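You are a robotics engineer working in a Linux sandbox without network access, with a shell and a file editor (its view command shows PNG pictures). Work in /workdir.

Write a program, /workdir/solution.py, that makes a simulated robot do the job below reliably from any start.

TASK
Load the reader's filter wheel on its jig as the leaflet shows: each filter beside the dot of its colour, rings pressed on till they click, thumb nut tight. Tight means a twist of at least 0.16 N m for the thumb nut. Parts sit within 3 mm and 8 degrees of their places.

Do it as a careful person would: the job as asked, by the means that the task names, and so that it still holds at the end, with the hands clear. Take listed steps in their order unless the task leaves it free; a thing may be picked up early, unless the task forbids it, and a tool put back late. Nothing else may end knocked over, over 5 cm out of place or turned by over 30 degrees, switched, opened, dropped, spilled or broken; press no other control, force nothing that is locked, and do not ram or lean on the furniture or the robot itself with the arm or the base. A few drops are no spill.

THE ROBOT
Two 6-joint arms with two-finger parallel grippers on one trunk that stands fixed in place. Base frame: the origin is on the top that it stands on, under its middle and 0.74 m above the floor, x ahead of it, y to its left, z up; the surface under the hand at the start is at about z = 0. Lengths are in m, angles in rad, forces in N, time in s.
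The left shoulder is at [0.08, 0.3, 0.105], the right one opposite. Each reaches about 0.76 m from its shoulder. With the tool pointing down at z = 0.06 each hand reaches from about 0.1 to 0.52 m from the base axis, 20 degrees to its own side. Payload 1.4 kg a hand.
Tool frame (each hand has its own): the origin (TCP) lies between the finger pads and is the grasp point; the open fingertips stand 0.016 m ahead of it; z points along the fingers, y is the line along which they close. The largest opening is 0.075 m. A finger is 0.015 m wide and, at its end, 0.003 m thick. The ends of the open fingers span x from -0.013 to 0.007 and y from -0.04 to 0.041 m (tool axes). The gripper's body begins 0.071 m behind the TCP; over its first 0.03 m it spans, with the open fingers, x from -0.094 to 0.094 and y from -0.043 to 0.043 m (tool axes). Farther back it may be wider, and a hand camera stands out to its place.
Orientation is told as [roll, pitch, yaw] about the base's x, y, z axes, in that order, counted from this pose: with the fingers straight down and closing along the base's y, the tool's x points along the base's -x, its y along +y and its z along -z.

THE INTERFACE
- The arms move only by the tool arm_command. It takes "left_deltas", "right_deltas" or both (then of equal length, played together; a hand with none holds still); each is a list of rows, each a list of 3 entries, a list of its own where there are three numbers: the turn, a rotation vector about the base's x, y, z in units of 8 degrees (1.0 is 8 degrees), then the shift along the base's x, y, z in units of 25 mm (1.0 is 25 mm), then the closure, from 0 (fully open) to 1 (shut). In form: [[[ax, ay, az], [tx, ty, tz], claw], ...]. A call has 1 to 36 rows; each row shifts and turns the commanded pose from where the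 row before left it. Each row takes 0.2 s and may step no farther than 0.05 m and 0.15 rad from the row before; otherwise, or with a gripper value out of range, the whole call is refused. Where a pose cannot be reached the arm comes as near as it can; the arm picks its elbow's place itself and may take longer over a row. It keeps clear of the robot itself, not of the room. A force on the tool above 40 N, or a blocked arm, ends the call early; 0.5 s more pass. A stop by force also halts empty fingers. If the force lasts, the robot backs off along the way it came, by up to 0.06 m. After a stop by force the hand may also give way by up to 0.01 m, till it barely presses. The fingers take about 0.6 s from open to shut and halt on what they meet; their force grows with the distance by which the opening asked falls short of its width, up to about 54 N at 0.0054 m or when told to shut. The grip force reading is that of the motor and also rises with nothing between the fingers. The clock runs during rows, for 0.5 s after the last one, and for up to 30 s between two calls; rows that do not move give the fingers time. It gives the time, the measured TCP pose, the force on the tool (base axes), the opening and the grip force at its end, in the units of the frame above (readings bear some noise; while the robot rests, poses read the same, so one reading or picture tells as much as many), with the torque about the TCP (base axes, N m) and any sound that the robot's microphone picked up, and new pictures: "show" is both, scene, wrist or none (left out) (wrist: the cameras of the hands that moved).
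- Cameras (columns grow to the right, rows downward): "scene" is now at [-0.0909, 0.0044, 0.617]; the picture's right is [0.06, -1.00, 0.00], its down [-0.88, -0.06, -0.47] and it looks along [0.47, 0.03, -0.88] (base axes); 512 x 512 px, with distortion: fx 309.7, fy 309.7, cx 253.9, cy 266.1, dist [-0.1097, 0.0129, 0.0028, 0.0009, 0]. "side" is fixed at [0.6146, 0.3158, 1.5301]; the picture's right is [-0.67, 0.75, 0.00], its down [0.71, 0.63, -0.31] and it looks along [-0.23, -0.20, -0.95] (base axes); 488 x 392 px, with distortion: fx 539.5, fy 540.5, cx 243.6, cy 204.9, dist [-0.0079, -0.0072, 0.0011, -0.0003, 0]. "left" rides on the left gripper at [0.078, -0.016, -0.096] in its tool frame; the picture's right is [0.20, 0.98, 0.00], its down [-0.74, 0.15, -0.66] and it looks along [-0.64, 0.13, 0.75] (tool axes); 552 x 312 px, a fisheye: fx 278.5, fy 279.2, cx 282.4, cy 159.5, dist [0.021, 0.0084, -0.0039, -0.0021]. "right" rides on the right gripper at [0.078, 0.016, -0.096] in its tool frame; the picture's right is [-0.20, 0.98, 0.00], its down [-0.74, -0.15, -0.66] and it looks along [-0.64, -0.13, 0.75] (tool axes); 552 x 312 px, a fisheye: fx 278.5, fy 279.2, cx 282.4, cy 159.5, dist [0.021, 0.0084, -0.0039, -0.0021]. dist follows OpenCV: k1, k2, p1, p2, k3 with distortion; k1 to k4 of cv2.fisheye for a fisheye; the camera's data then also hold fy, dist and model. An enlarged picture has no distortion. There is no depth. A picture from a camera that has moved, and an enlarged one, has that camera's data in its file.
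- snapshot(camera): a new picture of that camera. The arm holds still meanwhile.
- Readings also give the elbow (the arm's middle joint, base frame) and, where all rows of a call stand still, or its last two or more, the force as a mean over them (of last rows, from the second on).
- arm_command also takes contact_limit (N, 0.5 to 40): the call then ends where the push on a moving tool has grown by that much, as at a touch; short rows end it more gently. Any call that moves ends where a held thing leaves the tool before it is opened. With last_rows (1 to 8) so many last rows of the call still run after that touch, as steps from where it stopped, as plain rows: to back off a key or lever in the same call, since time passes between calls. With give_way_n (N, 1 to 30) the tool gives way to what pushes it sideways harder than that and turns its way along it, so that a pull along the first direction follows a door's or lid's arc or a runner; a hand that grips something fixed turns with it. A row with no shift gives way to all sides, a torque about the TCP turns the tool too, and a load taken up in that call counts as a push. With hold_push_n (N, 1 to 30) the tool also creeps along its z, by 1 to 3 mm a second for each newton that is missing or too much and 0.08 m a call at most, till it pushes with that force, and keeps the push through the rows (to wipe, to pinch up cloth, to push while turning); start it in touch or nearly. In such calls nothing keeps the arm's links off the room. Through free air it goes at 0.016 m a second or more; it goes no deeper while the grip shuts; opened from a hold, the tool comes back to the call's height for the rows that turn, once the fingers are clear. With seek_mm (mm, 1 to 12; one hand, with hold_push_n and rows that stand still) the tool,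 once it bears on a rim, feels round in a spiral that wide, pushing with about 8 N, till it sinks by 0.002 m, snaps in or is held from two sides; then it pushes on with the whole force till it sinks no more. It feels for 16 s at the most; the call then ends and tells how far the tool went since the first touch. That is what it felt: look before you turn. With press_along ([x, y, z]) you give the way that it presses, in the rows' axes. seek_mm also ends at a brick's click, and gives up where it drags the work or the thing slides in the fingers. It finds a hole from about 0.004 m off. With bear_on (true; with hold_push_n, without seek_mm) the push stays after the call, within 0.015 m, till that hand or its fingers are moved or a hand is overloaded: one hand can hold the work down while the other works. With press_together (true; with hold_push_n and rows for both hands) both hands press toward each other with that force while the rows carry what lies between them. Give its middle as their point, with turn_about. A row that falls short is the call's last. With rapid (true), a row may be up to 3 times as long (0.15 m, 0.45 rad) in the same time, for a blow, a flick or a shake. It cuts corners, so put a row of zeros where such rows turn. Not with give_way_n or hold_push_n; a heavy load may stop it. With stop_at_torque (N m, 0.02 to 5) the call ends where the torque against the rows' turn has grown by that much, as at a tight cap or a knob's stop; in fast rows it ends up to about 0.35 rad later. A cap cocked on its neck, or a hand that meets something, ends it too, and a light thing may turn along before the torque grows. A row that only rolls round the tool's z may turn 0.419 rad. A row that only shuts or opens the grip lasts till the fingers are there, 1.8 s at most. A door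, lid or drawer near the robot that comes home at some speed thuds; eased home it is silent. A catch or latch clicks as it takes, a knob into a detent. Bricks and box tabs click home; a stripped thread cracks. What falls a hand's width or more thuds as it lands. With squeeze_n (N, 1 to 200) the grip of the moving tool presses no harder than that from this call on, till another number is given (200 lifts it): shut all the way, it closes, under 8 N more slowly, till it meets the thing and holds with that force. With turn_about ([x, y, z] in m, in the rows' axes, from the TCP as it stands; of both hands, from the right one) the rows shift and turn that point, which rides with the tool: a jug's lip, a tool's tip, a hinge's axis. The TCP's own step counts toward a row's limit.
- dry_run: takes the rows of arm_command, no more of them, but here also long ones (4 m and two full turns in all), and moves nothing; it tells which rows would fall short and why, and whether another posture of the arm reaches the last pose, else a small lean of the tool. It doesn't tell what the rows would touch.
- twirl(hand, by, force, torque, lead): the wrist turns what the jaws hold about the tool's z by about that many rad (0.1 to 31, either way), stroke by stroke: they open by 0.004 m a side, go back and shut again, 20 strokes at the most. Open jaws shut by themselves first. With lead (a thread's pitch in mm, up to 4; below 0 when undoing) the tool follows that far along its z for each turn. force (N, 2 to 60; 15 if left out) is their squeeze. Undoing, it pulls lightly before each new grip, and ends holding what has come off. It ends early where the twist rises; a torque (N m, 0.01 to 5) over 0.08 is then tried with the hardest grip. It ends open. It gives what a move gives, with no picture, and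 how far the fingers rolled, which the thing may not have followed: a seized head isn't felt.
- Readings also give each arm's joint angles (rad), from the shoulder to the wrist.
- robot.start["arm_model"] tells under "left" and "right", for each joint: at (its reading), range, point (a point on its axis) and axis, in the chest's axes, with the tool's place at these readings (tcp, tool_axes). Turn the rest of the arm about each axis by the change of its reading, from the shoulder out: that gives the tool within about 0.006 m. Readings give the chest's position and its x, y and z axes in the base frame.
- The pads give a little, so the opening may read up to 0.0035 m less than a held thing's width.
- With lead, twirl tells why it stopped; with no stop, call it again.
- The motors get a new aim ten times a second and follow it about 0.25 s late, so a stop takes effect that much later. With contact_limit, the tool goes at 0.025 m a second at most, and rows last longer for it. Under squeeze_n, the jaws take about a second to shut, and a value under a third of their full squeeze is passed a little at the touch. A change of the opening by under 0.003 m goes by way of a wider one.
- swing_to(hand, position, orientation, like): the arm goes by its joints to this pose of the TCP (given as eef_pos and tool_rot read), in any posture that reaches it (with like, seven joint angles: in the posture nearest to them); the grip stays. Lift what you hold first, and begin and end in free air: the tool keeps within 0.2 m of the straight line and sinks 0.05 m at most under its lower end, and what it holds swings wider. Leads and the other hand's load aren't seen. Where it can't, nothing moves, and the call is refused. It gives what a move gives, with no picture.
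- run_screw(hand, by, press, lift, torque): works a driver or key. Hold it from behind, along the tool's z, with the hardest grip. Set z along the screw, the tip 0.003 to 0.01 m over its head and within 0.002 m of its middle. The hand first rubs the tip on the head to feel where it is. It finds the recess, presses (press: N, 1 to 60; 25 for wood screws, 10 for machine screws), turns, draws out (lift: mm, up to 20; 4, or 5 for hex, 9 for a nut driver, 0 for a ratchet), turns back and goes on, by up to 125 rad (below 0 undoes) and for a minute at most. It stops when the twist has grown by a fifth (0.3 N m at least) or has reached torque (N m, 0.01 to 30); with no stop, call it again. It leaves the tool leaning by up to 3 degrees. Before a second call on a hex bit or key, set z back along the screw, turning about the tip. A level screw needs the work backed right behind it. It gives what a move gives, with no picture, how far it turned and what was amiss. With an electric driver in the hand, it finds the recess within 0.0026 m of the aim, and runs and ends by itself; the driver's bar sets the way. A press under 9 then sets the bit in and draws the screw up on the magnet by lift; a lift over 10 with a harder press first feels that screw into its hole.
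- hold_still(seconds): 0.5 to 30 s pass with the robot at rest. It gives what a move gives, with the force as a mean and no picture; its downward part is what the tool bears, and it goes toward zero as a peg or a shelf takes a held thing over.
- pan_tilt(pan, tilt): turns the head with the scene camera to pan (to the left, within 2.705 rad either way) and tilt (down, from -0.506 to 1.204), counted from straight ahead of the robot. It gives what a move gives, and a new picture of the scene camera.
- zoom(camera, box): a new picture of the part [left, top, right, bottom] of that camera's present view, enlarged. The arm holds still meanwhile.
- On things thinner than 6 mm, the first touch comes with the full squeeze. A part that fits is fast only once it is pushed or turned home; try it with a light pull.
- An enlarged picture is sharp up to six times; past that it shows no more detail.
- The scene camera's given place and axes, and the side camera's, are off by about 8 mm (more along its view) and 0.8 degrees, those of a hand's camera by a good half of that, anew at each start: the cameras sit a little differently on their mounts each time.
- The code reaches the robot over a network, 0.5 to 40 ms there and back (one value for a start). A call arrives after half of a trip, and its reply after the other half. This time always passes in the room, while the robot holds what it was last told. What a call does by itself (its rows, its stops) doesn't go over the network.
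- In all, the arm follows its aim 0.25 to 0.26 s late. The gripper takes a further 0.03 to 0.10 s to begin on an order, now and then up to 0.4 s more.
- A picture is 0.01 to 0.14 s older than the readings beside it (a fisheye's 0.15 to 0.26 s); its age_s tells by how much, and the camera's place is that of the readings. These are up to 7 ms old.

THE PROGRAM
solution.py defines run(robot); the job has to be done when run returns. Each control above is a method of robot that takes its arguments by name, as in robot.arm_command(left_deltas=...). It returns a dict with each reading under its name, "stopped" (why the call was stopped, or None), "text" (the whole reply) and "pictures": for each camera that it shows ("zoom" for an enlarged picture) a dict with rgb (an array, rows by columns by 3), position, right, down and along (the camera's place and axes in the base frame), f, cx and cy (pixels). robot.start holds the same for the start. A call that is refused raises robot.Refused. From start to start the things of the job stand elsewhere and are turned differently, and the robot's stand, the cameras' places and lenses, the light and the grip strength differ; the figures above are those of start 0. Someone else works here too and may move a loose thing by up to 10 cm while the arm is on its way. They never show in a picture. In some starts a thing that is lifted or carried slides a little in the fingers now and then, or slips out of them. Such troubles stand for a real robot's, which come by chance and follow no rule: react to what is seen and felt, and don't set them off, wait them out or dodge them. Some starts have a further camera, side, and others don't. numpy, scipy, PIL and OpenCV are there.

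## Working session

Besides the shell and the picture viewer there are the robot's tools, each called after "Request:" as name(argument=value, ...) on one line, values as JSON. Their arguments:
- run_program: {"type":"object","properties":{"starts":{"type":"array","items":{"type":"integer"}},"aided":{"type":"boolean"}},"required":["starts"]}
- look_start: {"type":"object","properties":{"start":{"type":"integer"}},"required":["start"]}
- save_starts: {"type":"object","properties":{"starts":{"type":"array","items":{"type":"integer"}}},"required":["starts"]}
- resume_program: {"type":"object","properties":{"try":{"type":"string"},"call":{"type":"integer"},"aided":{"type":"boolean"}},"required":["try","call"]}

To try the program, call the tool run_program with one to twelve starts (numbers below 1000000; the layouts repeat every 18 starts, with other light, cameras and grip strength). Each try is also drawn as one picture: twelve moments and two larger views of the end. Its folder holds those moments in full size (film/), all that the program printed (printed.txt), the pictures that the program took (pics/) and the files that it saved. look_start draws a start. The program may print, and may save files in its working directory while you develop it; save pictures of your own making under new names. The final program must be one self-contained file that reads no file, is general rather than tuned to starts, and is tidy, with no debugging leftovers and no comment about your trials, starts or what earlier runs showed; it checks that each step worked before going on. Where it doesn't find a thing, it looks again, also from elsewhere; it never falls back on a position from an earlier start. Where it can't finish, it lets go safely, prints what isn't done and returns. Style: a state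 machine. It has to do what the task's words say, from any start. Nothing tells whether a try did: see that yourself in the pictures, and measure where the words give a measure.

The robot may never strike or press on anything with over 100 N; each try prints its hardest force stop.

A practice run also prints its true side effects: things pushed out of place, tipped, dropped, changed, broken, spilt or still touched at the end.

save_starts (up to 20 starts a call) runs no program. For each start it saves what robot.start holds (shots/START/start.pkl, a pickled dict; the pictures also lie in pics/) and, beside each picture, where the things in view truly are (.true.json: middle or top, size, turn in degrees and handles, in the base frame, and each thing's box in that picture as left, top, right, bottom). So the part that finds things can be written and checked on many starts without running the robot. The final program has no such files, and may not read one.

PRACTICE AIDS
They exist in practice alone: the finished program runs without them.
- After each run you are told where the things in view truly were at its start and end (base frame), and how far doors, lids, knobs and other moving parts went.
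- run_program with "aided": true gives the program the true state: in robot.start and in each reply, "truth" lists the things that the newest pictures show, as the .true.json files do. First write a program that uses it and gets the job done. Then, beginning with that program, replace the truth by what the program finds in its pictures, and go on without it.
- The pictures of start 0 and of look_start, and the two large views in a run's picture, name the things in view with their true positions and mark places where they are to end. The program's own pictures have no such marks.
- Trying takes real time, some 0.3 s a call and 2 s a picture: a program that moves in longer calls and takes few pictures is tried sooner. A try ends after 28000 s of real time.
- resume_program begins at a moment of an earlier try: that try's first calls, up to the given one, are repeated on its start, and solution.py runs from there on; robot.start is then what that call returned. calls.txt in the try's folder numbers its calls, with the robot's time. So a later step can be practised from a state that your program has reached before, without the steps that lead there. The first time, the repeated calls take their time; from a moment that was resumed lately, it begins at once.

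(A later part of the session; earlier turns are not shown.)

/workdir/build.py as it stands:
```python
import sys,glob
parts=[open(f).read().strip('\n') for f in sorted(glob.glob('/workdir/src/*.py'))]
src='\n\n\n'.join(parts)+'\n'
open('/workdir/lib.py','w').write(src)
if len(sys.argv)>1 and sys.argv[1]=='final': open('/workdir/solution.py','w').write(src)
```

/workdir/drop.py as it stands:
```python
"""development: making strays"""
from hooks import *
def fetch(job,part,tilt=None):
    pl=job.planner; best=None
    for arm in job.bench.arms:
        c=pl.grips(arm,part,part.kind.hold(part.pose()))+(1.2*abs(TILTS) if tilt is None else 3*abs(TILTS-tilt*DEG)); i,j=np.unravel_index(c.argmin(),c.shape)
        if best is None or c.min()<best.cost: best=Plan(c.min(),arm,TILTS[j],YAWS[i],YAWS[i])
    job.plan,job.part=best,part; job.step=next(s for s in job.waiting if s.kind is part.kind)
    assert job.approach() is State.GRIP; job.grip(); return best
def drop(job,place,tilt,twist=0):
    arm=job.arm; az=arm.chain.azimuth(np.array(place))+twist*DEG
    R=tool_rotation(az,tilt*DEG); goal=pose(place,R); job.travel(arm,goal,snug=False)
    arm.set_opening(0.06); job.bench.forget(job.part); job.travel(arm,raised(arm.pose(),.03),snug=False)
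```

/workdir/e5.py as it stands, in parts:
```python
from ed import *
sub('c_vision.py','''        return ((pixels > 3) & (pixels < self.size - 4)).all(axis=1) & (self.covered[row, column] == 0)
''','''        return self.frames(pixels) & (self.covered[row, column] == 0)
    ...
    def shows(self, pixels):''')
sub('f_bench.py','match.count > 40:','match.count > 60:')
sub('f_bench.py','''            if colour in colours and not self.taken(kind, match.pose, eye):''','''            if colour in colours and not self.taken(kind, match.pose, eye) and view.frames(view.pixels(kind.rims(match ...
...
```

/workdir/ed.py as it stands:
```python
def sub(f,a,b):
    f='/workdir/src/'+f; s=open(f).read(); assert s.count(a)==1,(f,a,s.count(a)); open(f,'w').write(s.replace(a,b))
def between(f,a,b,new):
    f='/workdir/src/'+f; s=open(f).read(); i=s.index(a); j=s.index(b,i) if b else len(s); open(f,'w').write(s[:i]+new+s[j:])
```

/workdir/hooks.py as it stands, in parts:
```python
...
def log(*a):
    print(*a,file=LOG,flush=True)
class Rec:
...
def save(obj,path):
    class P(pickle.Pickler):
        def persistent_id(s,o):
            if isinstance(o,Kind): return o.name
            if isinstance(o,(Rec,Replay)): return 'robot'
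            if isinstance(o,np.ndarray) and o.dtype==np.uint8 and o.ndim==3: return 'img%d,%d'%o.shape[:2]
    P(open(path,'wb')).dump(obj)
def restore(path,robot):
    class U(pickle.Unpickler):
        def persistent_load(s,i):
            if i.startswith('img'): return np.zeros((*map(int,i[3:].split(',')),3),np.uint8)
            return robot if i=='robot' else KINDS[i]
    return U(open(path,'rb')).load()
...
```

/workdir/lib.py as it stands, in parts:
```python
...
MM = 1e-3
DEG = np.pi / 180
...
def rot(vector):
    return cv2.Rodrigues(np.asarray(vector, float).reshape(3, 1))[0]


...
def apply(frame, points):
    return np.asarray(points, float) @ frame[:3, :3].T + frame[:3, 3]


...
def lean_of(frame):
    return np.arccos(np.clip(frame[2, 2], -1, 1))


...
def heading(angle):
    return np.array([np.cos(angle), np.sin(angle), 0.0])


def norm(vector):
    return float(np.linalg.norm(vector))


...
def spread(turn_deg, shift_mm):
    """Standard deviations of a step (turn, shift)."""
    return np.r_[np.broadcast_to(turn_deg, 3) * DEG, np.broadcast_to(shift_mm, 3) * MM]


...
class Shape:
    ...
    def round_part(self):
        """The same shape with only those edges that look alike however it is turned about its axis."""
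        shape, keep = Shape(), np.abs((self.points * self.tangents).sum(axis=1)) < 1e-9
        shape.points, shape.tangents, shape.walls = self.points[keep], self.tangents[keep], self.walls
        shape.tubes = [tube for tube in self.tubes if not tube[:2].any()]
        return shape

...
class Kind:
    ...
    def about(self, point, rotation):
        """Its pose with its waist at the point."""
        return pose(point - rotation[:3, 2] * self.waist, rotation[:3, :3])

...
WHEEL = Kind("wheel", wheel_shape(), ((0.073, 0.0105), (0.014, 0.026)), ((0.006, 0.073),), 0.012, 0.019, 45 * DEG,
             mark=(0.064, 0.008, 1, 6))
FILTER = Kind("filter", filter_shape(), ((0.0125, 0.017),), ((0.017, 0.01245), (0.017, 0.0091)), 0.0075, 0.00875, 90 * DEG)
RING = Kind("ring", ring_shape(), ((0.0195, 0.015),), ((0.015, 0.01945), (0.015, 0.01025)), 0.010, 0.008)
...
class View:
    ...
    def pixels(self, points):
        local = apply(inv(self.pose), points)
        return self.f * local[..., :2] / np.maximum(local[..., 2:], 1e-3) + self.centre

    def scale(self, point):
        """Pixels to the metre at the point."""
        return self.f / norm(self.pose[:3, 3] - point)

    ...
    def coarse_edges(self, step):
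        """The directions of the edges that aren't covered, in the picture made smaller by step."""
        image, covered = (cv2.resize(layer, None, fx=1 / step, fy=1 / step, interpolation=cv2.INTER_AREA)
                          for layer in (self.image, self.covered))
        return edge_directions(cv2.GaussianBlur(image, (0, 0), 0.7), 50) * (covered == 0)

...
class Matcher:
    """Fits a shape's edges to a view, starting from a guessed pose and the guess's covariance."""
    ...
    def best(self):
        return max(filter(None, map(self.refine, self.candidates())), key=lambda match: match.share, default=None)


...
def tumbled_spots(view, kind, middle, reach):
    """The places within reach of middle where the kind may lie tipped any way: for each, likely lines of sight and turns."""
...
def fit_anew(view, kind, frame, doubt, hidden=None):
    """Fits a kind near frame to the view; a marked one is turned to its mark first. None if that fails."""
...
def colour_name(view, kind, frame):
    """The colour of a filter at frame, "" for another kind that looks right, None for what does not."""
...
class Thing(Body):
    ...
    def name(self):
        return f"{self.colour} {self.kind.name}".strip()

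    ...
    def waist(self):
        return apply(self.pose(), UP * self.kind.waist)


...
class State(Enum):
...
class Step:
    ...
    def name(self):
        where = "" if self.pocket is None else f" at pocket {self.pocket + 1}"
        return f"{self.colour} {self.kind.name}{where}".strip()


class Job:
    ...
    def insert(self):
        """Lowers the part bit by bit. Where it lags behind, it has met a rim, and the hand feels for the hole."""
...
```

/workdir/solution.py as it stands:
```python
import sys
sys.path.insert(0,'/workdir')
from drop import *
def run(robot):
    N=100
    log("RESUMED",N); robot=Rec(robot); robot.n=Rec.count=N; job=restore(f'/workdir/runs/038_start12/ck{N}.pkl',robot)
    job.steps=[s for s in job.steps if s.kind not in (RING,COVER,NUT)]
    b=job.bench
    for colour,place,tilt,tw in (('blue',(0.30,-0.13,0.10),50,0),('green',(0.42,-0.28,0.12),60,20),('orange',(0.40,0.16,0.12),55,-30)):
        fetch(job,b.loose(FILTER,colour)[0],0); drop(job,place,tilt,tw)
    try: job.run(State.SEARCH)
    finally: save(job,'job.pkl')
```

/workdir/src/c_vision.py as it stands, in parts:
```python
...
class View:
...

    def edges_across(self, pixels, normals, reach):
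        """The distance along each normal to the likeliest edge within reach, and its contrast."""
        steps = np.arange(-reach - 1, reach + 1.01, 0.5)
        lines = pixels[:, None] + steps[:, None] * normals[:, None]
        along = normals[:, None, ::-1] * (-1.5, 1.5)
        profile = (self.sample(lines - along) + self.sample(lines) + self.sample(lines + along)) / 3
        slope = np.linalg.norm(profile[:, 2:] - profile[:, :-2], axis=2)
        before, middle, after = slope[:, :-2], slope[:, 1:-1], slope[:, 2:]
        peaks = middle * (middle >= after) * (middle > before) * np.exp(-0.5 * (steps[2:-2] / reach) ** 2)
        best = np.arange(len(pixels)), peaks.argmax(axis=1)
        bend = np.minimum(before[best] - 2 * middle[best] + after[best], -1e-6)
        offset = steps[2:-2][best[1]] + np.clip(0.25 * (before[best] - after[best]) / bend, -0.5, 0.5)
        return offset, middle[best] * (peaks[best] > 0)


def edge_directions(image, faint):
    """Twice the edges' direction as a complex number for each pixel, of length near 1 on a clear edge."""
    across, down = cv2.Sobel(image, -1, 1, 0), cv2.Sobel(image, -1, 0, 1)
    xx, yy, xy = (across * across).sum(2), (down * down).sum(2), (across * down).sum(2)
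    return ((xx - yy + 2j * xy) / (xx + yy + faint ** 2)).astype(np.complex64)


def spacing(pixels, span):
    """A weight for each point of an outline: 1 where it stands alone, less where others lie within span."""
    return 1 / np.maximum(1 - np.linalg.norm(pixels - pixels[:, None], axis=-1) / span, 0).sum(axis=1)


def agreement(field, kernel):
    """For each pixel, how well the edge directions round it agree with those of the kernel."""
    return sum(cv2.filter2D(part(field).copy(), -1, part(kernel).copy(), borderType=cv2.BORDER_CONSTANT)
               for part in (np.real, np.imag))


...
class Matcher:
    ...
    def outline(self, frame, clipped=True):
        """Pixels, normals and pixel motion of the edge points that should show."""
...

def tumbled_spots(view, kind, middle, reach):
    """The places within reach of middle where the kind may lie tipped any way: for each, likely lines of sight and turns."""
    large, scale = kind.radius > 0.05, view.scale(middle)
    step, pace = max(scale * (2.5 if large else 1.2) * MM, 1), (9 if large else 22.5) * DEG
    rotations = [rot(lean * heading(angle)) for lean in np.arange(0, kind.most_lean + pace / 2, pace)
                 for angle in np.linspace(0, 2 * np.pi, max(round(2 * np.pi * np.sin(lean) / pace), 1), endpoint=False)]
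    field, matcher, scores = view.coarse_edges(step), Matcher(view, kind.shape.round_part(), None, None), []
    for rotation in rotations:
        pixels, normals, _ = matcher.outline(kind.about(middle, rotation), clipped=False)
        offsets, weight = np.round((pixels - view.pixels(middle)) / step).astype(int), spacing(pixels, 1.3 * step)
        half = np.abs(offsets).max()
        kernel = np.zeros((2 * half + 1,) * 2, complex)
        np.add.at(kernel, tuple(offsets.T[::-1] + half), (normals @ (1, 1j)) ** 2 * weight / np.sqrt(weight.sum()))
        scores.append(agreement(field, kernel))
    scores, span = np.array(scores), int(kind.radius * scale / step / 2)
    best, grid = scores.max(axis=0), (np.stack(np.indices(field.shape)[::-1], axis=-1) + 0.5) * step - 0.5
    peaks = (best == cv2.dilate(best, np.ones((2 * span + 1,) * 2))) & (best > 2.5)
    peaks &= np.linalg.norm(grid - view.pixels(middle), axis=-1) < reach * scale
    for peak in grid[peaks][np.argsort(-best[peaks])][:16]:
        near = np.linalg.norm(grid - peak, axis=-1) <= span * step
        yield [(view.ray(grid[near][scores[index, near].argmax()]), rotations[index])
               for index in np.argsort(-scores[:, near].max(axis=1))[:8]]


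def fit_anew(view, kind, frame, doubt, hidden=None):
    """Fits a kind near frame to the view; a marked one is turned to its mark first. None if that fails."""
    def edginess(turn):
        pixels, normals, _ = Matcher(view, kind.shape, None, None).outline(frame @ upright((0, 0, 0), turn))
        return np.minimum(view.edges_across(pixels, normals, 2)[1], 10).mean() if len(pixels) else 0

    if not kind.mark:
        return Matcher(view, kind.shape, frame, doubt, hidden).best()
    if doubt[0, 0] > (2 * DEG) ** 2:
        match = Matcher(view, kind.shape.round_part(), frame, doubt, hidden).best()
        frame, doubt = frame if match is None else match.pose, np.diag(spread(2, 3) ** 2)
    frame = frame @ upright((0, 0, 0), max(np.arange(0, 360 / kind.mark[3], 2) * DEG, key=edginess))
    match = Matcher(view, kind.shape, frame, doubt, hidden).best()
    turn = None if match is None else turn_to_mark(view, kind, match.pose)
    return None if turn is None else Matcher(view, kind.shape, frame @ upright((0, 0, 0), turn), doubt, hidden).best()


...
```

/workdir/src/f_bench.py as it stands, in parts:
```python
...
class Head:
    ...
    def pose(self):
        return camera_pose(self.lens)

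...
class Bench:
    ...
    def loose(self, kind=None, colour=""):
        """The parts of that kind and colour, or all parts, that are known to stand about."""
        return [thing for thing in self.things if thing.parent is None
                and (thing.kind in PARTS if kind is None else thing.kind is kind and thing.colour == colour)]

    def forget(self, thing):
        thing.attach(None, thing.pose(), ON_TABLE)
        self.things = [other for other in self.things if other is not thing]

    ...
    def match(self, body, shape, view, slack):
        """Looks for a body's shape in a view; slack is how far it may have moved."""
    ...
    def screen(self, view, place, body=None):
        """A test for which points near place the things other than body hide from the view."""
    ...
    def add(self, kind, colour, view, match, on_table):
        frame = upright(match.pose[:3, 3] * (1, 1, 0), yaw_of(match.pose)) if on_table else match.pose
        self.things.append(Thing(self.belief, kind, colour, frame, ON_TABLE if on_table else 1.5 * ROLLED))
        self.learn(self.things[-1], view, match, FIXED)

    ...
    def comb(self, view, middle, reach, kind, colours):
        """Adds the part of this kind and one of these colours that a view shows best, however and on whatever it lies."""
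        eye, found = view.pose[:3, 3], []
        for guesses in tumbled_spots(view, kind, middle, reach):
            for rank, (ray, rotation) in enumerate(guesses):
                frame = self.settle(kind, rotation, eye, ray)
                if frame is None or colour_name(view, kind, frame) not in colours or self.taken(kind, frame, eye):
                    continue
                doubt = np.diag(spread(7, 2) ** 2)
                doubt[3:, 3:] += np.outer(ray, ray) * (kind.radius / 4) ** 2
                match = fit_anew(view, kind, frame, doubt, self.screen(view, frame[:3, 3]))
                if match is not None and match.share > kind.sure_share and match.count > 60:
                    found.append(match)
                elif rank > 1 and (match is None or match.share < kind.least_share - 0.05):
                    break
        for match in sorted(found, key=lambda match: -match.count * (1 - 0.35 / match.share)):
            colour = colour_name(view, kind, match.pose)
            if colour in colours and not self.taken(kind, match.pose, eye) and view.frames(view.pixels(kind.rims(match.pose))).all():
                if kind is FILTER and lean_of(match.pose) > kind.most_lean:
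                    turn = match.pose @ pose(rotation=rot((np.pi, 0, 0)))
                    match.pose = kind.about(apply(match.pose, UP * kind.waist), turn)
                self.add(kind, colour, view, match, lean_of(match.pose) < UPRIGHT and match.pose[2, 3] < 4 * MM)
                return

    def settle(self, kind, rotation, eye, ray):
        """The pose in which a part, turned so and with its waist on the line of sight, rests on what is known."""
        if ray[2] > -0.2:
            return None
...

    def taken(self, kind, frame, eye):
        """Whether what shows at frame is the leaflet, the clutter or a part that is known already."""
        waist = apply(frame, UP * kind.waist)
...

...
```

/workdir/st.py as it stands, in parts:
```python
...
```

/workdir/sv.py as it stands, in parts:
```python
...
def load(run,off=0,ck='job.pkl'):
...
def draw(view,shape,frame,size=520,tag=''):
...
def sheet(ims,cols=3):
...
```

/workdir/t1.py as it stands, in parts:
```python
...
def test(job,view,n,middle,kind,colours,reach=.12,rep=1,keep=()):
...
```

View /workdir/tmp/a.png

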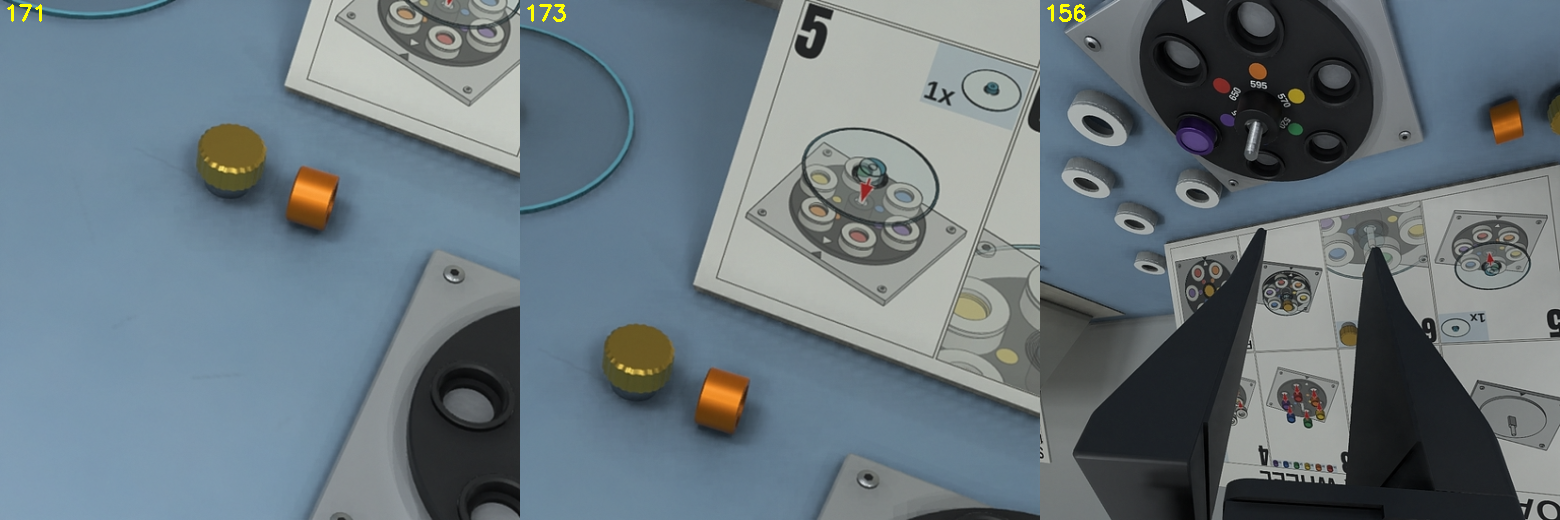

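```bash
cd /workdir && cat > t6.py <<'EOF'
from sv import *
import sys
hooks.log=lambda *a:None
def trace(job,v,middle,reach,kind,colours,most=3):
    b=job.bench; v.pose=v.camera.pose(); eye=v.pose[:3,3]; ims=[]
    for i,guesses in enumerate(tumbled_spots(v,kind,np.array(middle),reach)):
        if i>=most: break
        for rank,(ray,rotation) in enumerate(guesses):
            frame=b.settle(kind,rotation,eye,ray)
            if frame is None: print(i,rank,'no settle'); continue
            c=colour_name(v,kind,frame); tk=b.taken(kind,frame,eye)
            doubt=np.diag(spread(7,2)**2); doubt[3:,3:]+=np.outer(ray,ray)*(kind.radius/4)**2
            m=fit_anew(v,kind,frame,doubt,b.screen(v,frame[:3,3])) if c in colours else None
            print(i,rank,apply(frame,UP*kind.waist)*1e3,'lean %.0f'%(lean_of(frame)/DEG),c,tk,m and ('%.2f n %d lean %.0f'%(m.share,m.count,lean_of(m.pose)/DEG),colour_name(v,kind,m.pose)))
            if m and rank<3: ims.append(draw(v,kind.shape,m.pose,260,'%.2f'%m.share))
    return ims
if __name__=='__main__':
    job,view=load('040_12',100); ims=[]
    for n in (171,173): ims+=trace(job,view(n),(.44,.169,.01),.095,FILTER,['orange'])
    sheet(ims,6)
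EOF
python3 t6.py
```

```text
0 0 [458.   160.11  12.  ] lean 23 None False None
0 1 [459.75 159.8   14.  ] lean 45 None False None
0 2 [456.88 162.19  12.  ] lean 23 None False None
0 3 [465.86 162.54   8.  ] lean 0 orange False ('0.42 n 64 lean 8', 'orange')
0 4 [462.04 159.14  12.  ] lean 23 orange False ('0.42 n 60 lean 25', 'orange')
0 5 [463.24 159.87  14.  ] lean 68 None False None
0 6 [456.61 162.35  14.  ] lean 45 None False None
0 7 [457.98 158.03  15.  ] lean 45 None False None
1 0 [453.95 199.9   32.  ] lean 23 yellow False None
1 1 [452.48 199.3   32.  ] lean 0 yellow False None
1 2 [450.95 196.47  35.  ] lean 23 yellow False None
1 3 [450.4  197.49  35.  ] lean 23 yellow False None
1 4 [453.91 199.05  36.  ] lean 45 yellow False None
1 5 [451.55 198.19  37.  ] lean 45 yellow False None
1 6 [449.51 197.24  36.  ] lean 23 yellow False None
1 7 [450.09 197.58  37.  ] lean 45 yellow False None
2 0 [369.28  95.71  37.  ] lean 90 None False None
2 1 [369.28  95.71  37.  ] lean 90 None False None
2 2 [382.76  99.46  25.  ] lean 68 None False None
2 3 [377.56 100.18  20.  ] lean 90 None False None
2 4 [377.56 100.18  20.  ] lean 90 None False None
2 5 [373.7   92.87  37.  ] lean 90 None False None
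2 6 [373.7   92.87  37.  ] lean 90 None False None
2 7 [371.87  91.57  33.  ] lean 68 None False None
0 0 [458.22 160.26  12.  ] lean 23 None False None
0 1 [458.51 159.39  14.  ] lean 45 None False None
0 2 [466.65 161.64   8.  ] lean 0 orange False ('0.46 n 67 lean 12', 'orange')
0 3 [455.65 161.77  12.  ] lean 23 None False None
0 4 [462.27 159.28  12.  ] lean 23 orange False ('0.43 n 62 lean 17', 'orange')
0 5 [458.21 158.17  15.  ] lean 45 None False None
0 6 [456.84 162.5   14.  ] lean 45 None False None
0 7 [463.46 160.01  14.  ] lean 68 orange False ('0.45 n 66 lean 58', None)
1 0 [454.18 200.06  32.  ] lean 23 yellow False None
1 1 [452.71 199.45  32.  ] lean 0 yellow False None
1 2 [451.18 196.61  35.  ] lean 23 yellow False None
1 3 [451.78 198.33  37.  ] lean 45 yellow False None
1 4 [450.62 197.64  35.  ] lean 23 yellow False None
1 5 [454.13 199.2   36.  ] lean 45 yellow False None
1 6 [449.74 197.39  36.  ] lean 23 yellow False None
1 7 [448.86 197.13  37.  ] lean 45 yellow False None
2 0 [519.14 183.78  25.  ] lean 68 None False None
2 1 [521.26 182.53  29.  ] lean 45 None False None
2 2 [521.78 179.99  28.  ] lean 23 None False None
2 3 [522.3  184.23  29.  ] lean 68 None False None
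2 4 [520.83 185.86  26.  ] lean 23 None False None
2 5 [518.56 178.08  23.  ] lean 68 None False None
2 6 [520.89 187.33  27.  ] lean 67 None False None
2 7 [522.3  184.23  29.  ] lean 68 None False None
```

```bash
cd /workdir && cat > /tmp/e.py <<'EOF'
import sys; sys.path.insert(0,'/workdir')
from ed import *
sub('c_vision.py','(9 if large else 22.5) * DEG','(9 if large else 15) * DEG')
EOF
python3 /tmp/e.py && python3 build.py && python3 t6.py | grep "^0"
```

```text
0 0 [458.59 160.48  13.  ] lean 30 None False None
0 1 [457.7  158.89  13.  ] lean 30 None False None
0 2 [457.42 159.06  15.  ] lean 45 None False None
0 3 [456.02 161.99  13.  ] lean 30 None False None
0 4 [463.26 161.97  11.  ] lean 15 orange False ('0.40 n 60 lean 12', 'orange')
0 5 [460.34 160.16  15.  ] lean 60 orange False ('0.38 n 56 lean 58', 'orange')
0 6 [465.86 162.54   8.  ] lean 0 orange False ('0.42 n 64 lean 8', 'orange')
0 7 [463.82 160.92  11.  ] lean 15 orange False ('0.45 n 67 lean 11', 'orange')
0 0 [457.92 159.03  13.  ] lean 30 None False None
0 1 [456.8 161.1  13. ] lean 30 None False None
0 2 [457.65 159.2   15.  ] lean 45 None False None
0 3 [460.57 160.3   15.  ] lean 60 orange False ('0.46 n 67 lean 57', 'orange')
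0 4 [456.24 162.14  13.  ] lean 30 None False None
0 5 [466.65 161.64   8.  ] lean 0 orange False ('0.46 n 67 lean 12', 'orange')
0 6 [464.05 161.07  11.  ] lean 15 orange False ('0.48 n 70 lean 13', 'orange')
0 7 [462.01 161.55  11.  ] lean 15 orange False ('0.39 n 60 lean 26', None)Traceback (most recent call last):
  File "/workdir/t6.py", line 20, in <module>
    sheet(ims,6)
    ~~~~~^^^^^^^
  File "/workdir/sv.py", line 27, in sheet
    ims=ims+[ims[0]*0]*(-len(ims)%cols); cv2.imwrite('tmp/a.png',np.vstack([np.hstack(ims[i:i+cols]) for i in range(0,len(ims),cols)]))
             ~~~^^^
IndexError: list index out of range
```

```bash
cd /workdir && cat > /tmp/t.py <<'EOF'
import sys; sys.path.insert(0,'/workdir')
from sv import *
hooks.log=lambda *a:None
job,view=load('040_12',100); b=job.bench; ims=[]
for n in (171,173):
    v=view(n); v.pose=v.camera.pose(); best=None
    for az in range(0,180,15):
        f=FILTER.about(np.array([.463,.163,.0125]),rot(90*DEG*heading(az*DEG)))
        m=Matcher(v,FILTER.shape,f,np.diag(spread(7,3)**2)).best()
        if m and (best is None or m.share>best.share): best=m
    print(best.share,best.count,lean_of(best.pose)/DEG,apply(best.pose,UP*FILTER.waist)*1e3,best.pose[:3,2])
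    ims.append(draw(v,FILTER.shape,best.pose,390))
    step=max(v.scale(best.pose[:3,3])*1.2*MM,1); F=v.coarse_edges(step); c=(v.pixels(apply(best.pose,UP*FILTER.waist))/step).astype(int)
    F=F[c[1]-18:c[1]+18,c[0]-18:c[0]+18]; hsv=np.dstack([(np.angle(F)/np.pi*90)%180,np.full(F.shape,255),abs(F)*255]).astype(np.uint8)
    ims.append(cv2.resize(cv2.cvtColor(hsv,cv2.COLOR_HSV2BGR),(390,390),interpolation=0))
sheet(ims,4)
EOF
python3 /tmp/t.py
```

```text
0.7324488752905292 51.43220194910922 94.04726914256393 [463.85 163.64  12.37] [ 0.15 -0.99 -0.07]
0.7389488372157528 52.11738834675454 93.76654794708232 [464.14 163.72  11.92] [ 0.15 -0.99 -0.07]
```

View /workdir/tmp/a.png

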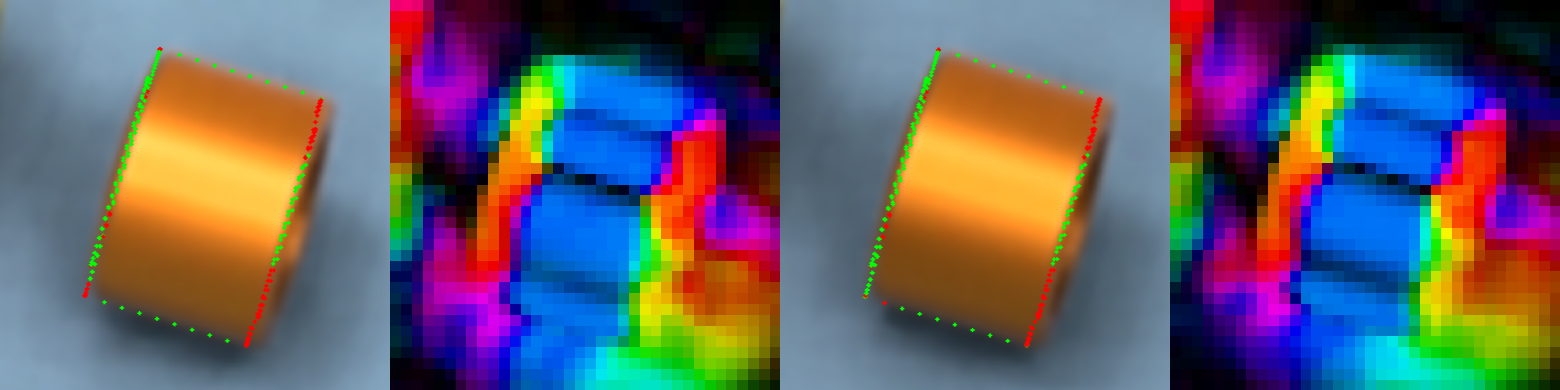

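```bash
cd /workdir && grep "comb filter" runs/040_start12/log.txt | awk '{gsub(/[\[\]]/," "); x=$5-463; y=$6-164; if (x*x+y*y<95*95) print $1,$5,$6}' | tr '\n' ';'; cat > t7.py <<'EOF'
"""comb on all known strays"""
from t1 import *
ims=[]; C=list(HUES)
sel=sys.argv[1] if len(sys.argv)>1 else 'frn'
def T(job,view,n,mid,kind,*a,**k):
    if kind.name[0] in sel: ims.extend(test(job,view,n,mid,kind,*a,**k))
job,view=load('040_12',100)
for n in ORANGE: T(job,view,n,(.45,.165,.01),FILTER,['orange'],.095,keep=(NUT,))
job,view=load('035_6',211)
T(job,view,213,(.26,-.12,.01),RING,[''],rep=5)
T(job,view,214,(.18,.02,.01),NUT,[''],rep=2)
T(job,view,215,(.4,.05,.02),FILTER,['yellow'],rep=2)
T(job,view,215,(.4,.05,.02),RING,[''],rep=2)
for n in (232,234,236): T(job,view,n,(.152,-.005,.015),NUT,[''],.03)
job,view=load('033_6',122,'ck210.pkl')
T(job,view,213,(.27,.14,.01),FILTER,['orange'],rep=2)
T(job,view,214,(.41,.02,.01),RING,[''],rep=2)
T(job,view,212,(.22,-.04,.01),RING,[''],rep=2)
job,view=load('032_6',0)
for n in (330,335,350): T(job,view,n,(.454,.155,.012),NUT,[''],.1,rep=2)
job,view=load('037_12',0,'ck210.pkl'); y=[t for t in job.bench.things if t.colour=='yellow'][0]; p=y.waist(); job.bench.forget(y)
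for n in (208,210,281): T(job,view,n,p,FILTER,['yellow'],.05)
sheet(ims,6)
EOF
```

```text
171 421.57 169.87;173 554.57 169.87;234 421.57 169.87;236 554.57 169.87;295 421.57 169.87;299 554.57 169.87;430 387.72 202.64;437 520.72 202.64;494 387.72 202.64;499 520.72 202.64;556 387.72 202.64;608 387.67 202.53;614 520.67 202.53;674 387.67 202.53;678 520.67 202.53;740 387.67 202.53;792 387.62 202.44;797 520.62 202.44;857 387.62 202.44;861 520.62 202.44;929 387.62 202.44;969 387.6 202.36;975 520.6 202.36;1035 387.6 202.36;1039 520.6 202.36;1101 387.6 202.36;
```

```bash
cd /workdir && sed -i 's/for n in ORANGE:/for n in (171,173,234,156,295,299,430,556,929):/' t7.py && cat > /tmp/e.py <<'EOF'
import sys; sys.path.insert(0,'/workdir')
from ed import *
sub('c_vision.py','(9 if large else 15) * DEG','(9 if large else 22.5) * DEG')
EOF
python3 /tmp/e.py && python3 build.py && python3 t7.py
```

```text
171 filter none 0.8s
173 filter none 0.7s
234 filter none 0.7s
156 orange filter share 0.78 n 68 [465.11 165.    11.22] lean 87 az 99 1.5s
295 orange filter share 0.66 n 86 [467.46 162.61   9.15] lean 86 az 100 1.2s
299 filter none 0.8s
430 filter none 0.8s
556 filter none 1.5s
929 orange filter share 0.74 n 68 [467.8  163.43   9.62] lean 89 az 96 1.6s
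213 ring share 0.90 n 253 [ 247.91 -119.52    7.96] lean 180 az -167 6.4s
213 ring share 0.88 n 244 [ 344.79 -141.26    8.17] lean 180 az 89 5.2s
213 ring share 0.85 n 244 [ 183.41 -119.27    6.69] lean 180 az -5 5.3s
213 ring none 4.6s
214 nut share 0.85 n 107 [147.15  -8.33  18.36] lean 88 az -163 0.5s
214 nut none 0.4s
215 yellow filter share 0.96 n 152 [418.98  68.49  34.69] lean 8 az 121 1.1s
215 filter none 0.7s
215 ring none 7.2s
232 nut share 0.60 n 76 [148.21  -8.41  16.25] lean 90 az -162 0.8s
234 nut share 0.65 n 82 [148.65  -9.11  17.22] lean 89 az -162 0.6s
236 nut share 0.69 n 98 [147.32  -7.48  16.17] lean 91 az -163 0.8s
213 orange filter share 0.87 n 120 [280.01 117.41  12.  ] lean 90 az -117 1.6s
213 filter none 0.6s
214 ring share 0.93 n 262 [380.38 -17.83  40.59] lean 152 az -63 7.9s
214 ring none 7.4s
212 ring share 0.95 n 183 [196.   -84.11   8.  ] lean 0 az -13 5.4s
212 ring none 5.6s
330 nut share 0.93 n 143 [455.16 153.68   8.87] lean 180 az -13 2.6s
330 nut none 2.1s
335 nut share 0.94 n 150 [456.02 153.72   8.97] lean 179 az 39 2.5s
335 nut none 1.9s
350 nut share 0.87 n 140 [455.43 154.84   5.93] lean 179 az 168 3.4s
350 nut none 2.1s
208 yellow filter share 0.96 n 139 [385.86  69.5   29.63] lean 28 az 153 1.0s
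210 yellow filter share 0.96 n 137 [386.14  69.15  29.89] lean 28 az 153 0.9s
281 filter none 1.1s
```

```bash
cd /workdir && cat > /tmp/e.py <<'EOF'
import sys; sys.path.insert(0,'/workdir')
from ed import *
sub('c_vision.py','''    def edges_across(self''','''    def thin_edges(self, step):
        """The same for sharp edges only, without the shading."""
        field = edge_directions(self.image, 25) * (self.covered == 0)
        strength = sum(np.square(cv2.Sobel(self.image, -1, *order)).sum(axis=2) for order in ((1, 0), (0, 1)))
        field *= (strength / (cv2.dilate(strength, np.ones((2 * int(step / 2) + 3,) * 2)) + 1)) ** 2
        small = [cv2.resize(cv2.GaussianBlur(part, (0, 0), 0.7 * step), None, fx=1 / step, fy=1 / step,
                            interpolation=cv2.INTER_AREA) for part in (field.real.copy(), field.imag.copy())]
        field = (small[0] + 1j * small[1]) * step
        return field / np.maximum(np.abs(field), 1)

    def edges_across(self''')
sub('c_vision.py','view.coarse_edges(step), Matcher(view, kind.shape.round_part()','view.thin_edges(step), Matcher(view, kind.shape.round_part()')
sub('c_vision.py','axis=-1) < reach * scale','axis=-1) < 1.2 * reach * scale')
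sub('f_bench.py','match.count > 60','match.count > 45')
EOF
python3 /tmp/e.py && python3 build.py && sed -i 's/v.coarse_edges/v.thin_edges/' /tmp/t.py && python3 /tmp/t.py && cp tmp/a.png tmp/b.png && python3 t7.py
```

```text
0.7324488752905292 51.43220194910922 94.04726914256393 [463.85 163.64  12.37] [ 0.15 -0.99 -0.07]
0.7389488372157528 52.11738834675454 93.76654794708232 [464.14 163.72  11.92] [ 0.15 -0.99 -0.07]
171 filter none 1.1s
173 filter none 0.9s
234 filter none 0.7s
156 filter none 1.3s
295 orange filter share 0.83 n 98 [463.89 163.42  12.3 ] lean 89 az 96 1.0s
299 orange filter share 0.77 n 102 [463.44 162.68  12.63] lean 89 az 96 2.3s
430 filter none 1.1s
556 orange filter share 0.71 n 63 [465.94 163.    10.73] lean 89 az 95 1.3s
929 orange filter share 0.73 n 67 [467.72 163.43   9.65] lean 89 az 96 1.3s
213 ring share 0.90 n 253 [ 247.91 -119.52    7.96] lean 180 az -167 6.5s
213 ring share 0.88 n 244 [ 344.79 -141.26    8.17] lean 180 az 89 5.8s
213 ring share 0.86 n 247 [ 183.26 -119.22    7.03] lean 178 az -18 5.7s
213 ring none 4.7s
214 nut share 0.54 n 67 [147.67  -7.36  27.31] lean 42 az -93 0.7s
214 nut none 0.5s
215 yellow filter share 0.96 n 152 [419.48  68.56  34.14] lean 8 az 123 1.3s
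215 filter none 0.6s
215 ring none 6.8s
232 nut share 0.61 n 76 [148.2   -8.4   16.26] lean 90 az -162 0.9s
234 nut none 0.6s
236 nut share 0.68 n 97 [147.33  -7.49  16.18] lean 91 az -163 0.4s
213 orange filter share 0.87 n 120 [280.01 117.41  12.  ] lean 90 az -117 2.6s
213 filter none 1.4s
214 ring share 0.93 n 261 [380.53 -17.83  40.41] lean 152 az -63 8.7s
214 ring none 7.1s
212 ring share 0.95 n 183 [196.07 -84.09   7.99] lean 0 az -25 6.3s
212 ring none 6.4s
330 nut share 0.94 n 144 [454.16 153.48  10.06] lean 180 az 18 2.2s
330 nut none 1.4s
335 nut share 0.94 n 150 [456.35 153.82   8.6 ] lean 179 az 35 1.4s
335 nut none 1.0s
350 nut share 0.86 n 138 [454.78 154.75   6.69] lean 179 az -131 1.8s
350 nut share 0.51 n 66 [519.84 136.42  49.73] lean 107 az 168 1.2s
208 yellow filter share 0.96 n 139 [385.86  69.5   29.63] lean 28 az 153 0.9s
210 yellow filter share 0.96 n 137 [386.14  69.15  29.89] lean 28 az 153 0.8s
281 filter none 0.9s
```

```bash
cd /workdir && cat > /tmp/e.py <<'EOF'
import sys; sys.path.insert(0,'/workdir')
from ed import *
between('c_vision.py','    def thin_edges(','    def edges_across(','')
sub('c_vision.py','view.thin_edges(step)','view.coarse_edges(step)')
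between('c_vision.py','def tumbled_spots(','def fit_anew(','''def tumbled_spots(view, kind, middle, reach):
    """The places within reach of middle where the kind may lie tipped any way: for each, likely lines of sight and turns."""
    large, scale = kind.radius > 0.05, view.scale(middle)
    step, pace = max(scale * (2.5 if large else 1.2) * MM, 1), (9 if large else 22.5) * DEG
    rotations = [rot(lean * heading(angle)) for lean in np.arange(0, kind.most_lean + pace / 2, pace)
                 for angle in np.linspace(0, 2 * np.pi, max(round(2 * np.pi * np.sin(lean) / pace), 1), endpoint=False)]
    field, matcher, scores = view.coarse_edges(step), Matcher(view, kind.shape.round_part(), None, None), []
    for rotation in rotations:
        pixels, normals, _ = matcher.outline(kind.about(middle, rotation), clipped=False)
        offsets, weight = np.round((pixels - view.pixels(middle)) / step).astype(int), spacing(pixels, 1.3 * step)
        half = np.abs(offsets).max()
        kernel = np.zeros((2 * half + 1,) * 2, complex)
        np.add.at(kernel, tuple(offsets.T[::-1] + half), (normals @ (1, 1j)) ** 2 * weight / np.sqrt(weight.sum()))
        scores.append(agreement(field, kernel))
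    scores, span = np.array(scores), int(kind.radius * scale / step / 2)
    best, grid = scores.max(axis=0), (np.stack(np.indices(field.shape)[::-1], axis=-1) + 0.5) * step - 0.5
    peaks = (best == cv2.dilate(best, np.ones((2 * span + 1,) * 2))) & (best > 2.5)
    peaks &= np.linalg.norm(grid - view.pixels(middle), axis=-1) < 1.2 * reach * scale
    for peak in grid[peaks][np.argsort(-best[peaks])][:16]:
        near = np.linalg.norm(grid - peak, axis=-1) <= 1.5 * span * step
        order = np.argsort(-scores[:, near].max(axis=1))
        # Seen from the side a part shows few edges, so those turns are tried whatever their score.
        sideways = [index for index in order[6:] if abs(rotations[index][2, 2]) < 0.1][:3 if kind is RING else 16]
        yield [(view.ray(grid[near][scores[index, near].argmax()]), rotations[index]) for index in [*order[:6], *sideways]]


''')
sub('f_bench.py','''            for rank, (ray, rotation) in enumerate(guesses):''','''            for ray, rotation in guesses:''')
sub('f_bench.py','''                elif rank > 1 and (match is None or match.share < kind.least_share - 0.05):
                    break
''','')
EOF
python3 /tmp/e.py && python3 build.py && python3 t7.py
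```

```text
171 orange filter share 0.72 n 68 [465.73 162.82  10.44] lean 89 az -85 2.9s
173 orange filter share 0.76 n 53 [466.03 164.04   9.83] lean 87 az 98 2.8s
234 orange filter share 0.73 n 69 [465.31 163.26  11.45] lean 89 az -85 3.0s
156 orange filter share 0.85 n 71 [462.89 164.68  13.62] lean 88 az 99 2.7s
295 orange filter share 0.84 n 99 [463.19 163.59  12.91] lean 89 az 96 2.8s
299 orange filter share 0.77 n 103 [463.46 162.68  12.62] lean 89 az 96 4.6s
430 orange filter share 0.72 n 68 [466.65 163.05   9.55] lean 89 az -85 3.9s
556 orange filter share 0.73 n 65 [465.51 163.15  11.07] lean 89 az 96 3.2s
929 orange filter share 0.75 n 69 [468.71 163.19   8.94] lean 89 az 96 3.6s
213 ring share 0.90 n 253 [ 247.91 -119.52    7.96] lean 180 az -167 12.9s
213 ring share 0.88 n 244 [ 344.79 -141.26    8.17] lean 180 az 89 12.2s
213 ring share 0.85 n 244 [ 183.41 -119.27    6.69] lean 180 az -5 11.4s
213 ring none 10.9s
214 nut share 0.85 n 107 [147.15  -8.33  18.36] lean 88 az -163 1.3s
214 nut share 0.55 n 57 [140.34   0.67  39.32] lean 95 az 110 0.8s
215 yellow filter share 0.96 n 152 [418.98  68.48  34.7 ] lean 8 az 121 2.7s
215 filter none 1.6s
215 ring none 14.9s
232 nut share 0.63 n 79 [148.2   -8.39  16.29] lean 90 az -163 1.9s
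234 nut share 0.68 n 86 [148.56  -9.22  17.33] lean 89 az -163 1.8s
236 nut share 0.72 n 102 [147.31  -7.48  16.15] lean 91 az -163 2.3s
213 orange filter share 0.87 n 120 [280.01 117.41  12.  ] lean 90 az -117 2.8s
213 filter none 1.2s
214 ring share 0.93 n 262 [380.38 -17.83  40.59] lean 152 az -63 16.2s
214 ring none 15.5s
212 ring share 0.71 n 133 [197.88 -84.23   8.  ] lean 0 az -176 10.1s
212 ring none 8.2s
330 nut share 0.93 n 143 [455.16 153.68   8.87] lean 180 az -13 4.3s
330 nut share 0.57 n 61 [434.39 158.29  32.81] lean 96 az 112 3.3s
335 nut share 0.94 n 149 [455.07 153.44  10.1 ] lean 179 az 30 2.8s
335 nut none 2.1s
350 nut share 0.87 n 139 [455.41 154.81   5.95] lean 179 az 171 4.9s
350 nut none 3.3s
208 yellow filter share 0.96 n 139 [385.86  69.5   29.63] lean 28 az 153 4.2s
210 yellow filter share 0.96 n 137 [386.14  69.15  29.89] lean 28 az 153 3.6s
281 filter none 6.5s
```

```bash
cd /workdir && cat > /tmp/e.py <<'EOF'
import sys; sys.path.insert(0,'/workdir')
from ed import *
sub('c_vision.py','''        sideways = [index for index in order[6:] if abs(rotations[index][2, 2]) < 0.1][:3 if kind is RING else 16]
        yield [(view.ray(grid[near][scores[index, near].argmax()]), rotations[index]) for index in [*order[:6], *sideways]]''','''        order = [*order[:8], *(index for index in order[8:] if abs(rotations[index][2, 2]) < 0.1)]
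        yield [(view.ray(grid[near][scores[index, near].argmax()]), rotations[index]) for index in order]''')
sub('f_bench.py','''            for ray, rotation in guesses:''','''            for rank, (ray, rotation) in enumerate(guesses):''')
sub('f_bench.py','''                    found.append(match)
''','''                    found.append(match)
                elif kind is RING and rank > 1 and (match is None or match.share < kind.least_share):
                    break       # much else has a ring's colour
''')
EOF
python3 /tmp/e.py && python3 build.py && python3 t7.py r && cat > solution.py <<'EOF'
import sys
sys.path.insert(0,'/workdir')
from drop import *
def run(robot):
    N=100
    log("RESUMED",N); robot=Rec(robot); robot.n=Rec.count=N; job=restore(f'/workdir/runs/038_start12/ck{N}.pkl',robot)
    job.steps=[s for s in job.steps if s.kind is WHEEL or s.done or s.colour in('orange','blue','green')]
    b=job.bench; lib.MOST_ROUNDS=8
    for colour,place,tilt,tw in (('blue',(0.30,-0.03,0.035),65,0),('green',(0.42,-0.30,0.035),65,20),('orange',(0.40,0.16,0.035),65,-30)):
        fetch(job,b.loose(FILTER,colour)[0],-25); drop(job,place if colour!='blue' else (0.25,-0.12,0.035),tilt,tw)
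    try: job.run(State.SEARCH)
    finally: save(job,'job.pkl')
EOF
```

```text
213 ring share 0.90 n 253 [ 247.91 -119.52    7.96] lean 180 az -167 13.1s
213 ring share 0.88 n 244 [ 344.79 -141.26    8.17] lean 180 az 89 11.7s
213 ring share 0.85 n 244 [ 183.41 -119.27    6.69] lean 180 az -5 9.7s
213 ring none 9.3s
215 ring none 8.7s
214 ring share 0.94 n 263 [380.37 -17.83  40.6 ] lean 152 az -63 10.7s
214 ring none 8.4s
212 ring none 5.9s
```

```bash
cd /workdir && sed -i 's/<= 1.5 \* span \* step/<= span * step/' src/c_vision.py && python3 build.py && python3 t7.py
```

```text
171 orange filter share 0.72 n 68 [465.73 162.82  10.44] lean 89 az -85 3.5s
173 orange filter share 0.73 n 68 [465.33 162.76  10.84] lean 89 az -85 3.6s
234 orange filter share 0.69 n 66 [456.46 161.46  18.43] lean 90 az 95 3.6s
156 orange filter share 0.77 n 66 [461.75 164.56  13.93] lean 88 az 99 3.9s
295 orange filter share 0.84 n 98 [463.16 163.59  12.93] lean 89 az 96 4.8s
299 orange filter share 0.78 n 104 [463.5  162.68  12.57] lean 89 az 96 3.9s
430 orange filter share 0.72 n 69 [466.23 162.96  10.04] lean 89 az -85 3.4s
556 orange filter share 0.72 n 64 [466.15 162.97  10.58] lean 89 az 96 3.4s
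929 orange filter share 0.75 n 69 [467.22 163.59  10.06] lean 89 az 96 4.8s
213 ring share 0.90 n 253 [ 247.91 -119.52    7.96] lean 180 az -167 13.6s
213 ring share 0.88 n 244 [ 344.79 -141.26    8.17] lean 180 az 89 11.6s
213 ring share 0.85 n 244 [ 183.41 -119.27    6.69] lean 180 az -5 8.2s
213 ring none 7.4s
214 nut share 0.85 n 107 [147.15  -8.33  18.36] lean 88 az -163 1.5s
214 nut none 0.7s
215 yellow filter share 0.96 n 152 [418.98  68.49  34.69] lean 8 az 121 3.4s
215 filter none 1.8s
215 ring none 7.6s
232 nut share 0.60 n 76 [148.21  -8.41  16.25] lean 90 az -162 2.5s
234 nut share 0.65 n 82 [148.67  -9.07  17.17] lean 89 az -163 1.9s
236 nut share 0.72 n 102 [147.31  -7.47  16.14] lean 91 az -163 2.2s
213 orange filter share 0.87 n 120 [280.01 117.41  12.  ] lean 90 az -117 3.5s
213 filter none 1.3s
214 ring share 0.93 n 262 [380.38 -17.83  40.59] lean 152 az -63 9.4s
214 ring none 8.6s
212 ring none 5.3s
330 nut share 0.93 n 143 [455.16 153.68   8.87] lean 180 az -13 4.7s
330 nut none 2.9s
335 nut share 0.94 n 150 [456.02 153.72   8.97] lean 179 az 39 3.3s
335 nut none 2.6s
350 nut share 0.87 n 140 [455.43 154.84   5.93] lean 179 az 168 5.6s
350 nut none 3.0s
208 yellow filter share 0.96 n 139 [385.86  69.5   29.63] lean 28 az 153 5.2s
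210 yellow filter share 0.96 n 137 [386.14  69.15  29.89] lean 28 az 153 4.3s
281 filter none 6.9s
```

```bash
cd /workdir && sed -i 's/match.share < kind.least_share):/match.share < 0.4):/' src/f_bench.py && python3 build.py && grep -n "0.4):" src/f_bench.py
```

```text
261:                elif kind is RING and rank > 1 and (match is None or match.share < 0.4):
```

Request:
resume_program(try="038_start12", call=100)

```text
start 12: the program ran to its end; ended at 823 s after 285 calls; force stops 1, the hardest at 45 N; side effects: none; picture: runs/041_start12/film.png
truly, at the start (base frame, m): filter wheel middle [0.323, 0.224, 0.013], turned 178.0 degrees; purple filter middle [0.425, -0.259, 0.009], turned -110.0 degrees; blue filter middle [0.266, -0.019, 0.009], turned 44.0 degrees; green filter middle [0.336, -0.353, 0.009], turned -29.0 degrees; yellow filter middle [0.176, -0.313, 0.009], turned -40.0 degrees; orange filter middle [0.266, -0.212, 0.009], turned -174.0 degrees; red filter middle [0.202, 0.055, 0.009], turned 40.0 degrees; dust cover middle [0.596, 0.338, 0.009], turned -92.0 degrees; retaining ring middle [0.334, -0.115, 0.008], turned 127.0 degrees; retaining ring middle [0.404, -0.184, 0.008], turned -77.0 degrees; retaining ring middle [0.369, -0.273, 0.008], turned -174.0 degrees; retaining ring middle [0.452, -0.095, 0.008], turned 102.0 degrees; retaining ring middle [0.468, -0.199, 0.008], turned -78.0 degrees; retaining ring middle [0.554, -0.272, 0.008], turned -25.0 degrees; thumb nut middle [0.465, 0.204, 0.012], turned 31.0 degrees; red sample tube middle [0.268, -0.431, 0.065], turned -90.0 degrees
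truly, at the end (base frame, m): filter wheel middle [0.387, 0.02, 0.027], turned -91.0 degrees; purple filter middle [0.386, -0.032, 0.026], turned -90.0 degrees; blue filter middle [0.432, -0.007, 0.026], turned -3.0 degrees; green filter middle [0.432, 0.045, 0.026], turned 48.0 degrees; yellow filter middle [0.176, -0.313, 0.009], turned -40.0 degrees; orange filter middle [0.238, -0.098, 0.009], turned 19.0 degrees; red filter middle [0.119, 0.008, 0.009], turned 27.0 degrees; dust cover middle [0.596, 0.338, 0.009], turned -92.0 degrees; retaining ring middle [0.334, -0.115, 0.008], turned 127.0 degrees; retaining ring middle [0.404, -0.184, 0.008], turned -77.0 degrees; retaining ring middle [0.369, -0.273, 0.008], turned -174.0 degrees; retaining ring middle [0.452, -0.095, 0.008], turned 102.0 degrees; retaining ring middle [0.468, -0.199, 0.008], turned -78.0 degrees; retaining ring middle [0.554, -0.272, 0.008], turned -25.0 degrees; thumb nut middle [0.465, 0.204, 0.012], turned 31.0 degrees; blue sample tube middle [0.268, -0.557, 0.065], turned -90.0 degrees
Not done: orange filter at pocket 6
```

```bash
cd /workdir; python3 st.py runs/041_start12 | cut -c1-300; grep -E "comb |HALT|force" runs/041_start12/log.txt | grep -v nothing | cut -c1-300 | head -70
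```

```text
runs/041_start12
    approach grip approach grip approach grip search comb
   [212] green filter at pocket 4 <- green filter [ 214.65 -259.39 11.6 ] left lean 90 cost 2.75 tilt 44 pick -110 put None cpu 5.4 : approach grip set_down
   [231] orange filter at pocket 6 <- orange filter [391.57 174.78 -0. ] left cost 0.62 tilt 4 pick -20 put -40 cpu 3.2 : approach
   [233] green filter at pocket 4 <- green filter [179.46 -40.09 0. ] left cost 0.77 tilt 12 pick -70 put -30 cpu 2.2 : ok
   [250] blue filter at pocket 3 <- blue filter [ 235.53 -139.99 -0.01] left cost 0.84 tilt 16 pick -70 put -40 cpu 1.4 : ok
   [268] search
   [289] orange filter at pocket 6 <- orange filter [391.72 174.96 -0. ] left cost 0.63 tilt 4 pick -20 put -40 cpu 1.1 : approach
   [292] search
   [302] orange filter at pocket 6 <- orange filter [391.79 174.75 -0. ] left cost 0.63 tilt 4 pick -20 put -40 cpu 1.1 : approach
   [305] search
   [325] orange filter at pocket 6 <- orange filter [393.83 178.35 -0. ] left cost 0.62 tilt 4 pick -20 put -40 cpu 1.2 : approach
   [328] search comb
   [366] orange filter at pocket 6 <- orange filter [411.05 184.12 11.15] right lean 89 cost 2.75 tilt 44 pick 30 put None cpu 5.5 : approach grip set_down
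   [381] finish
[120] t=263.3 right rows 35 {} at [ 403.13 -314.93   41.74] yaw 18 lean 63.2 open 23.2 lag 0.0 0.0 F [-0.8  0.3  2.9] M [-0.17, 0.52, -0.08] stopped in row 33 (right hand): the force on the tool passed its limit at 45 N (the readings are from after the stop); the commanded pose is now the measured o
  [212] comb filter at [ 280.04 -217.55   10.  ] cpu 2.0 ('green filter', array([ 217.61, -251.16,   11.64]), 'lean 90 az 70')
  HALT slant -46 (array([180., -40.,   0.]), 'cost 0.9 yaw 20 tilt -36 pitch 0')
  [366] comb filter at [393.83 178.35  10.  ] cpu 5.0 ('orange filter', array([403.26, 180.14,  11.24]), 'lean 89 az -153')
  HALT slant -46 (array([ 240., -100.,    0.]), 'cost 0.9 yaw 140 tilt -36 pitch 0')
```

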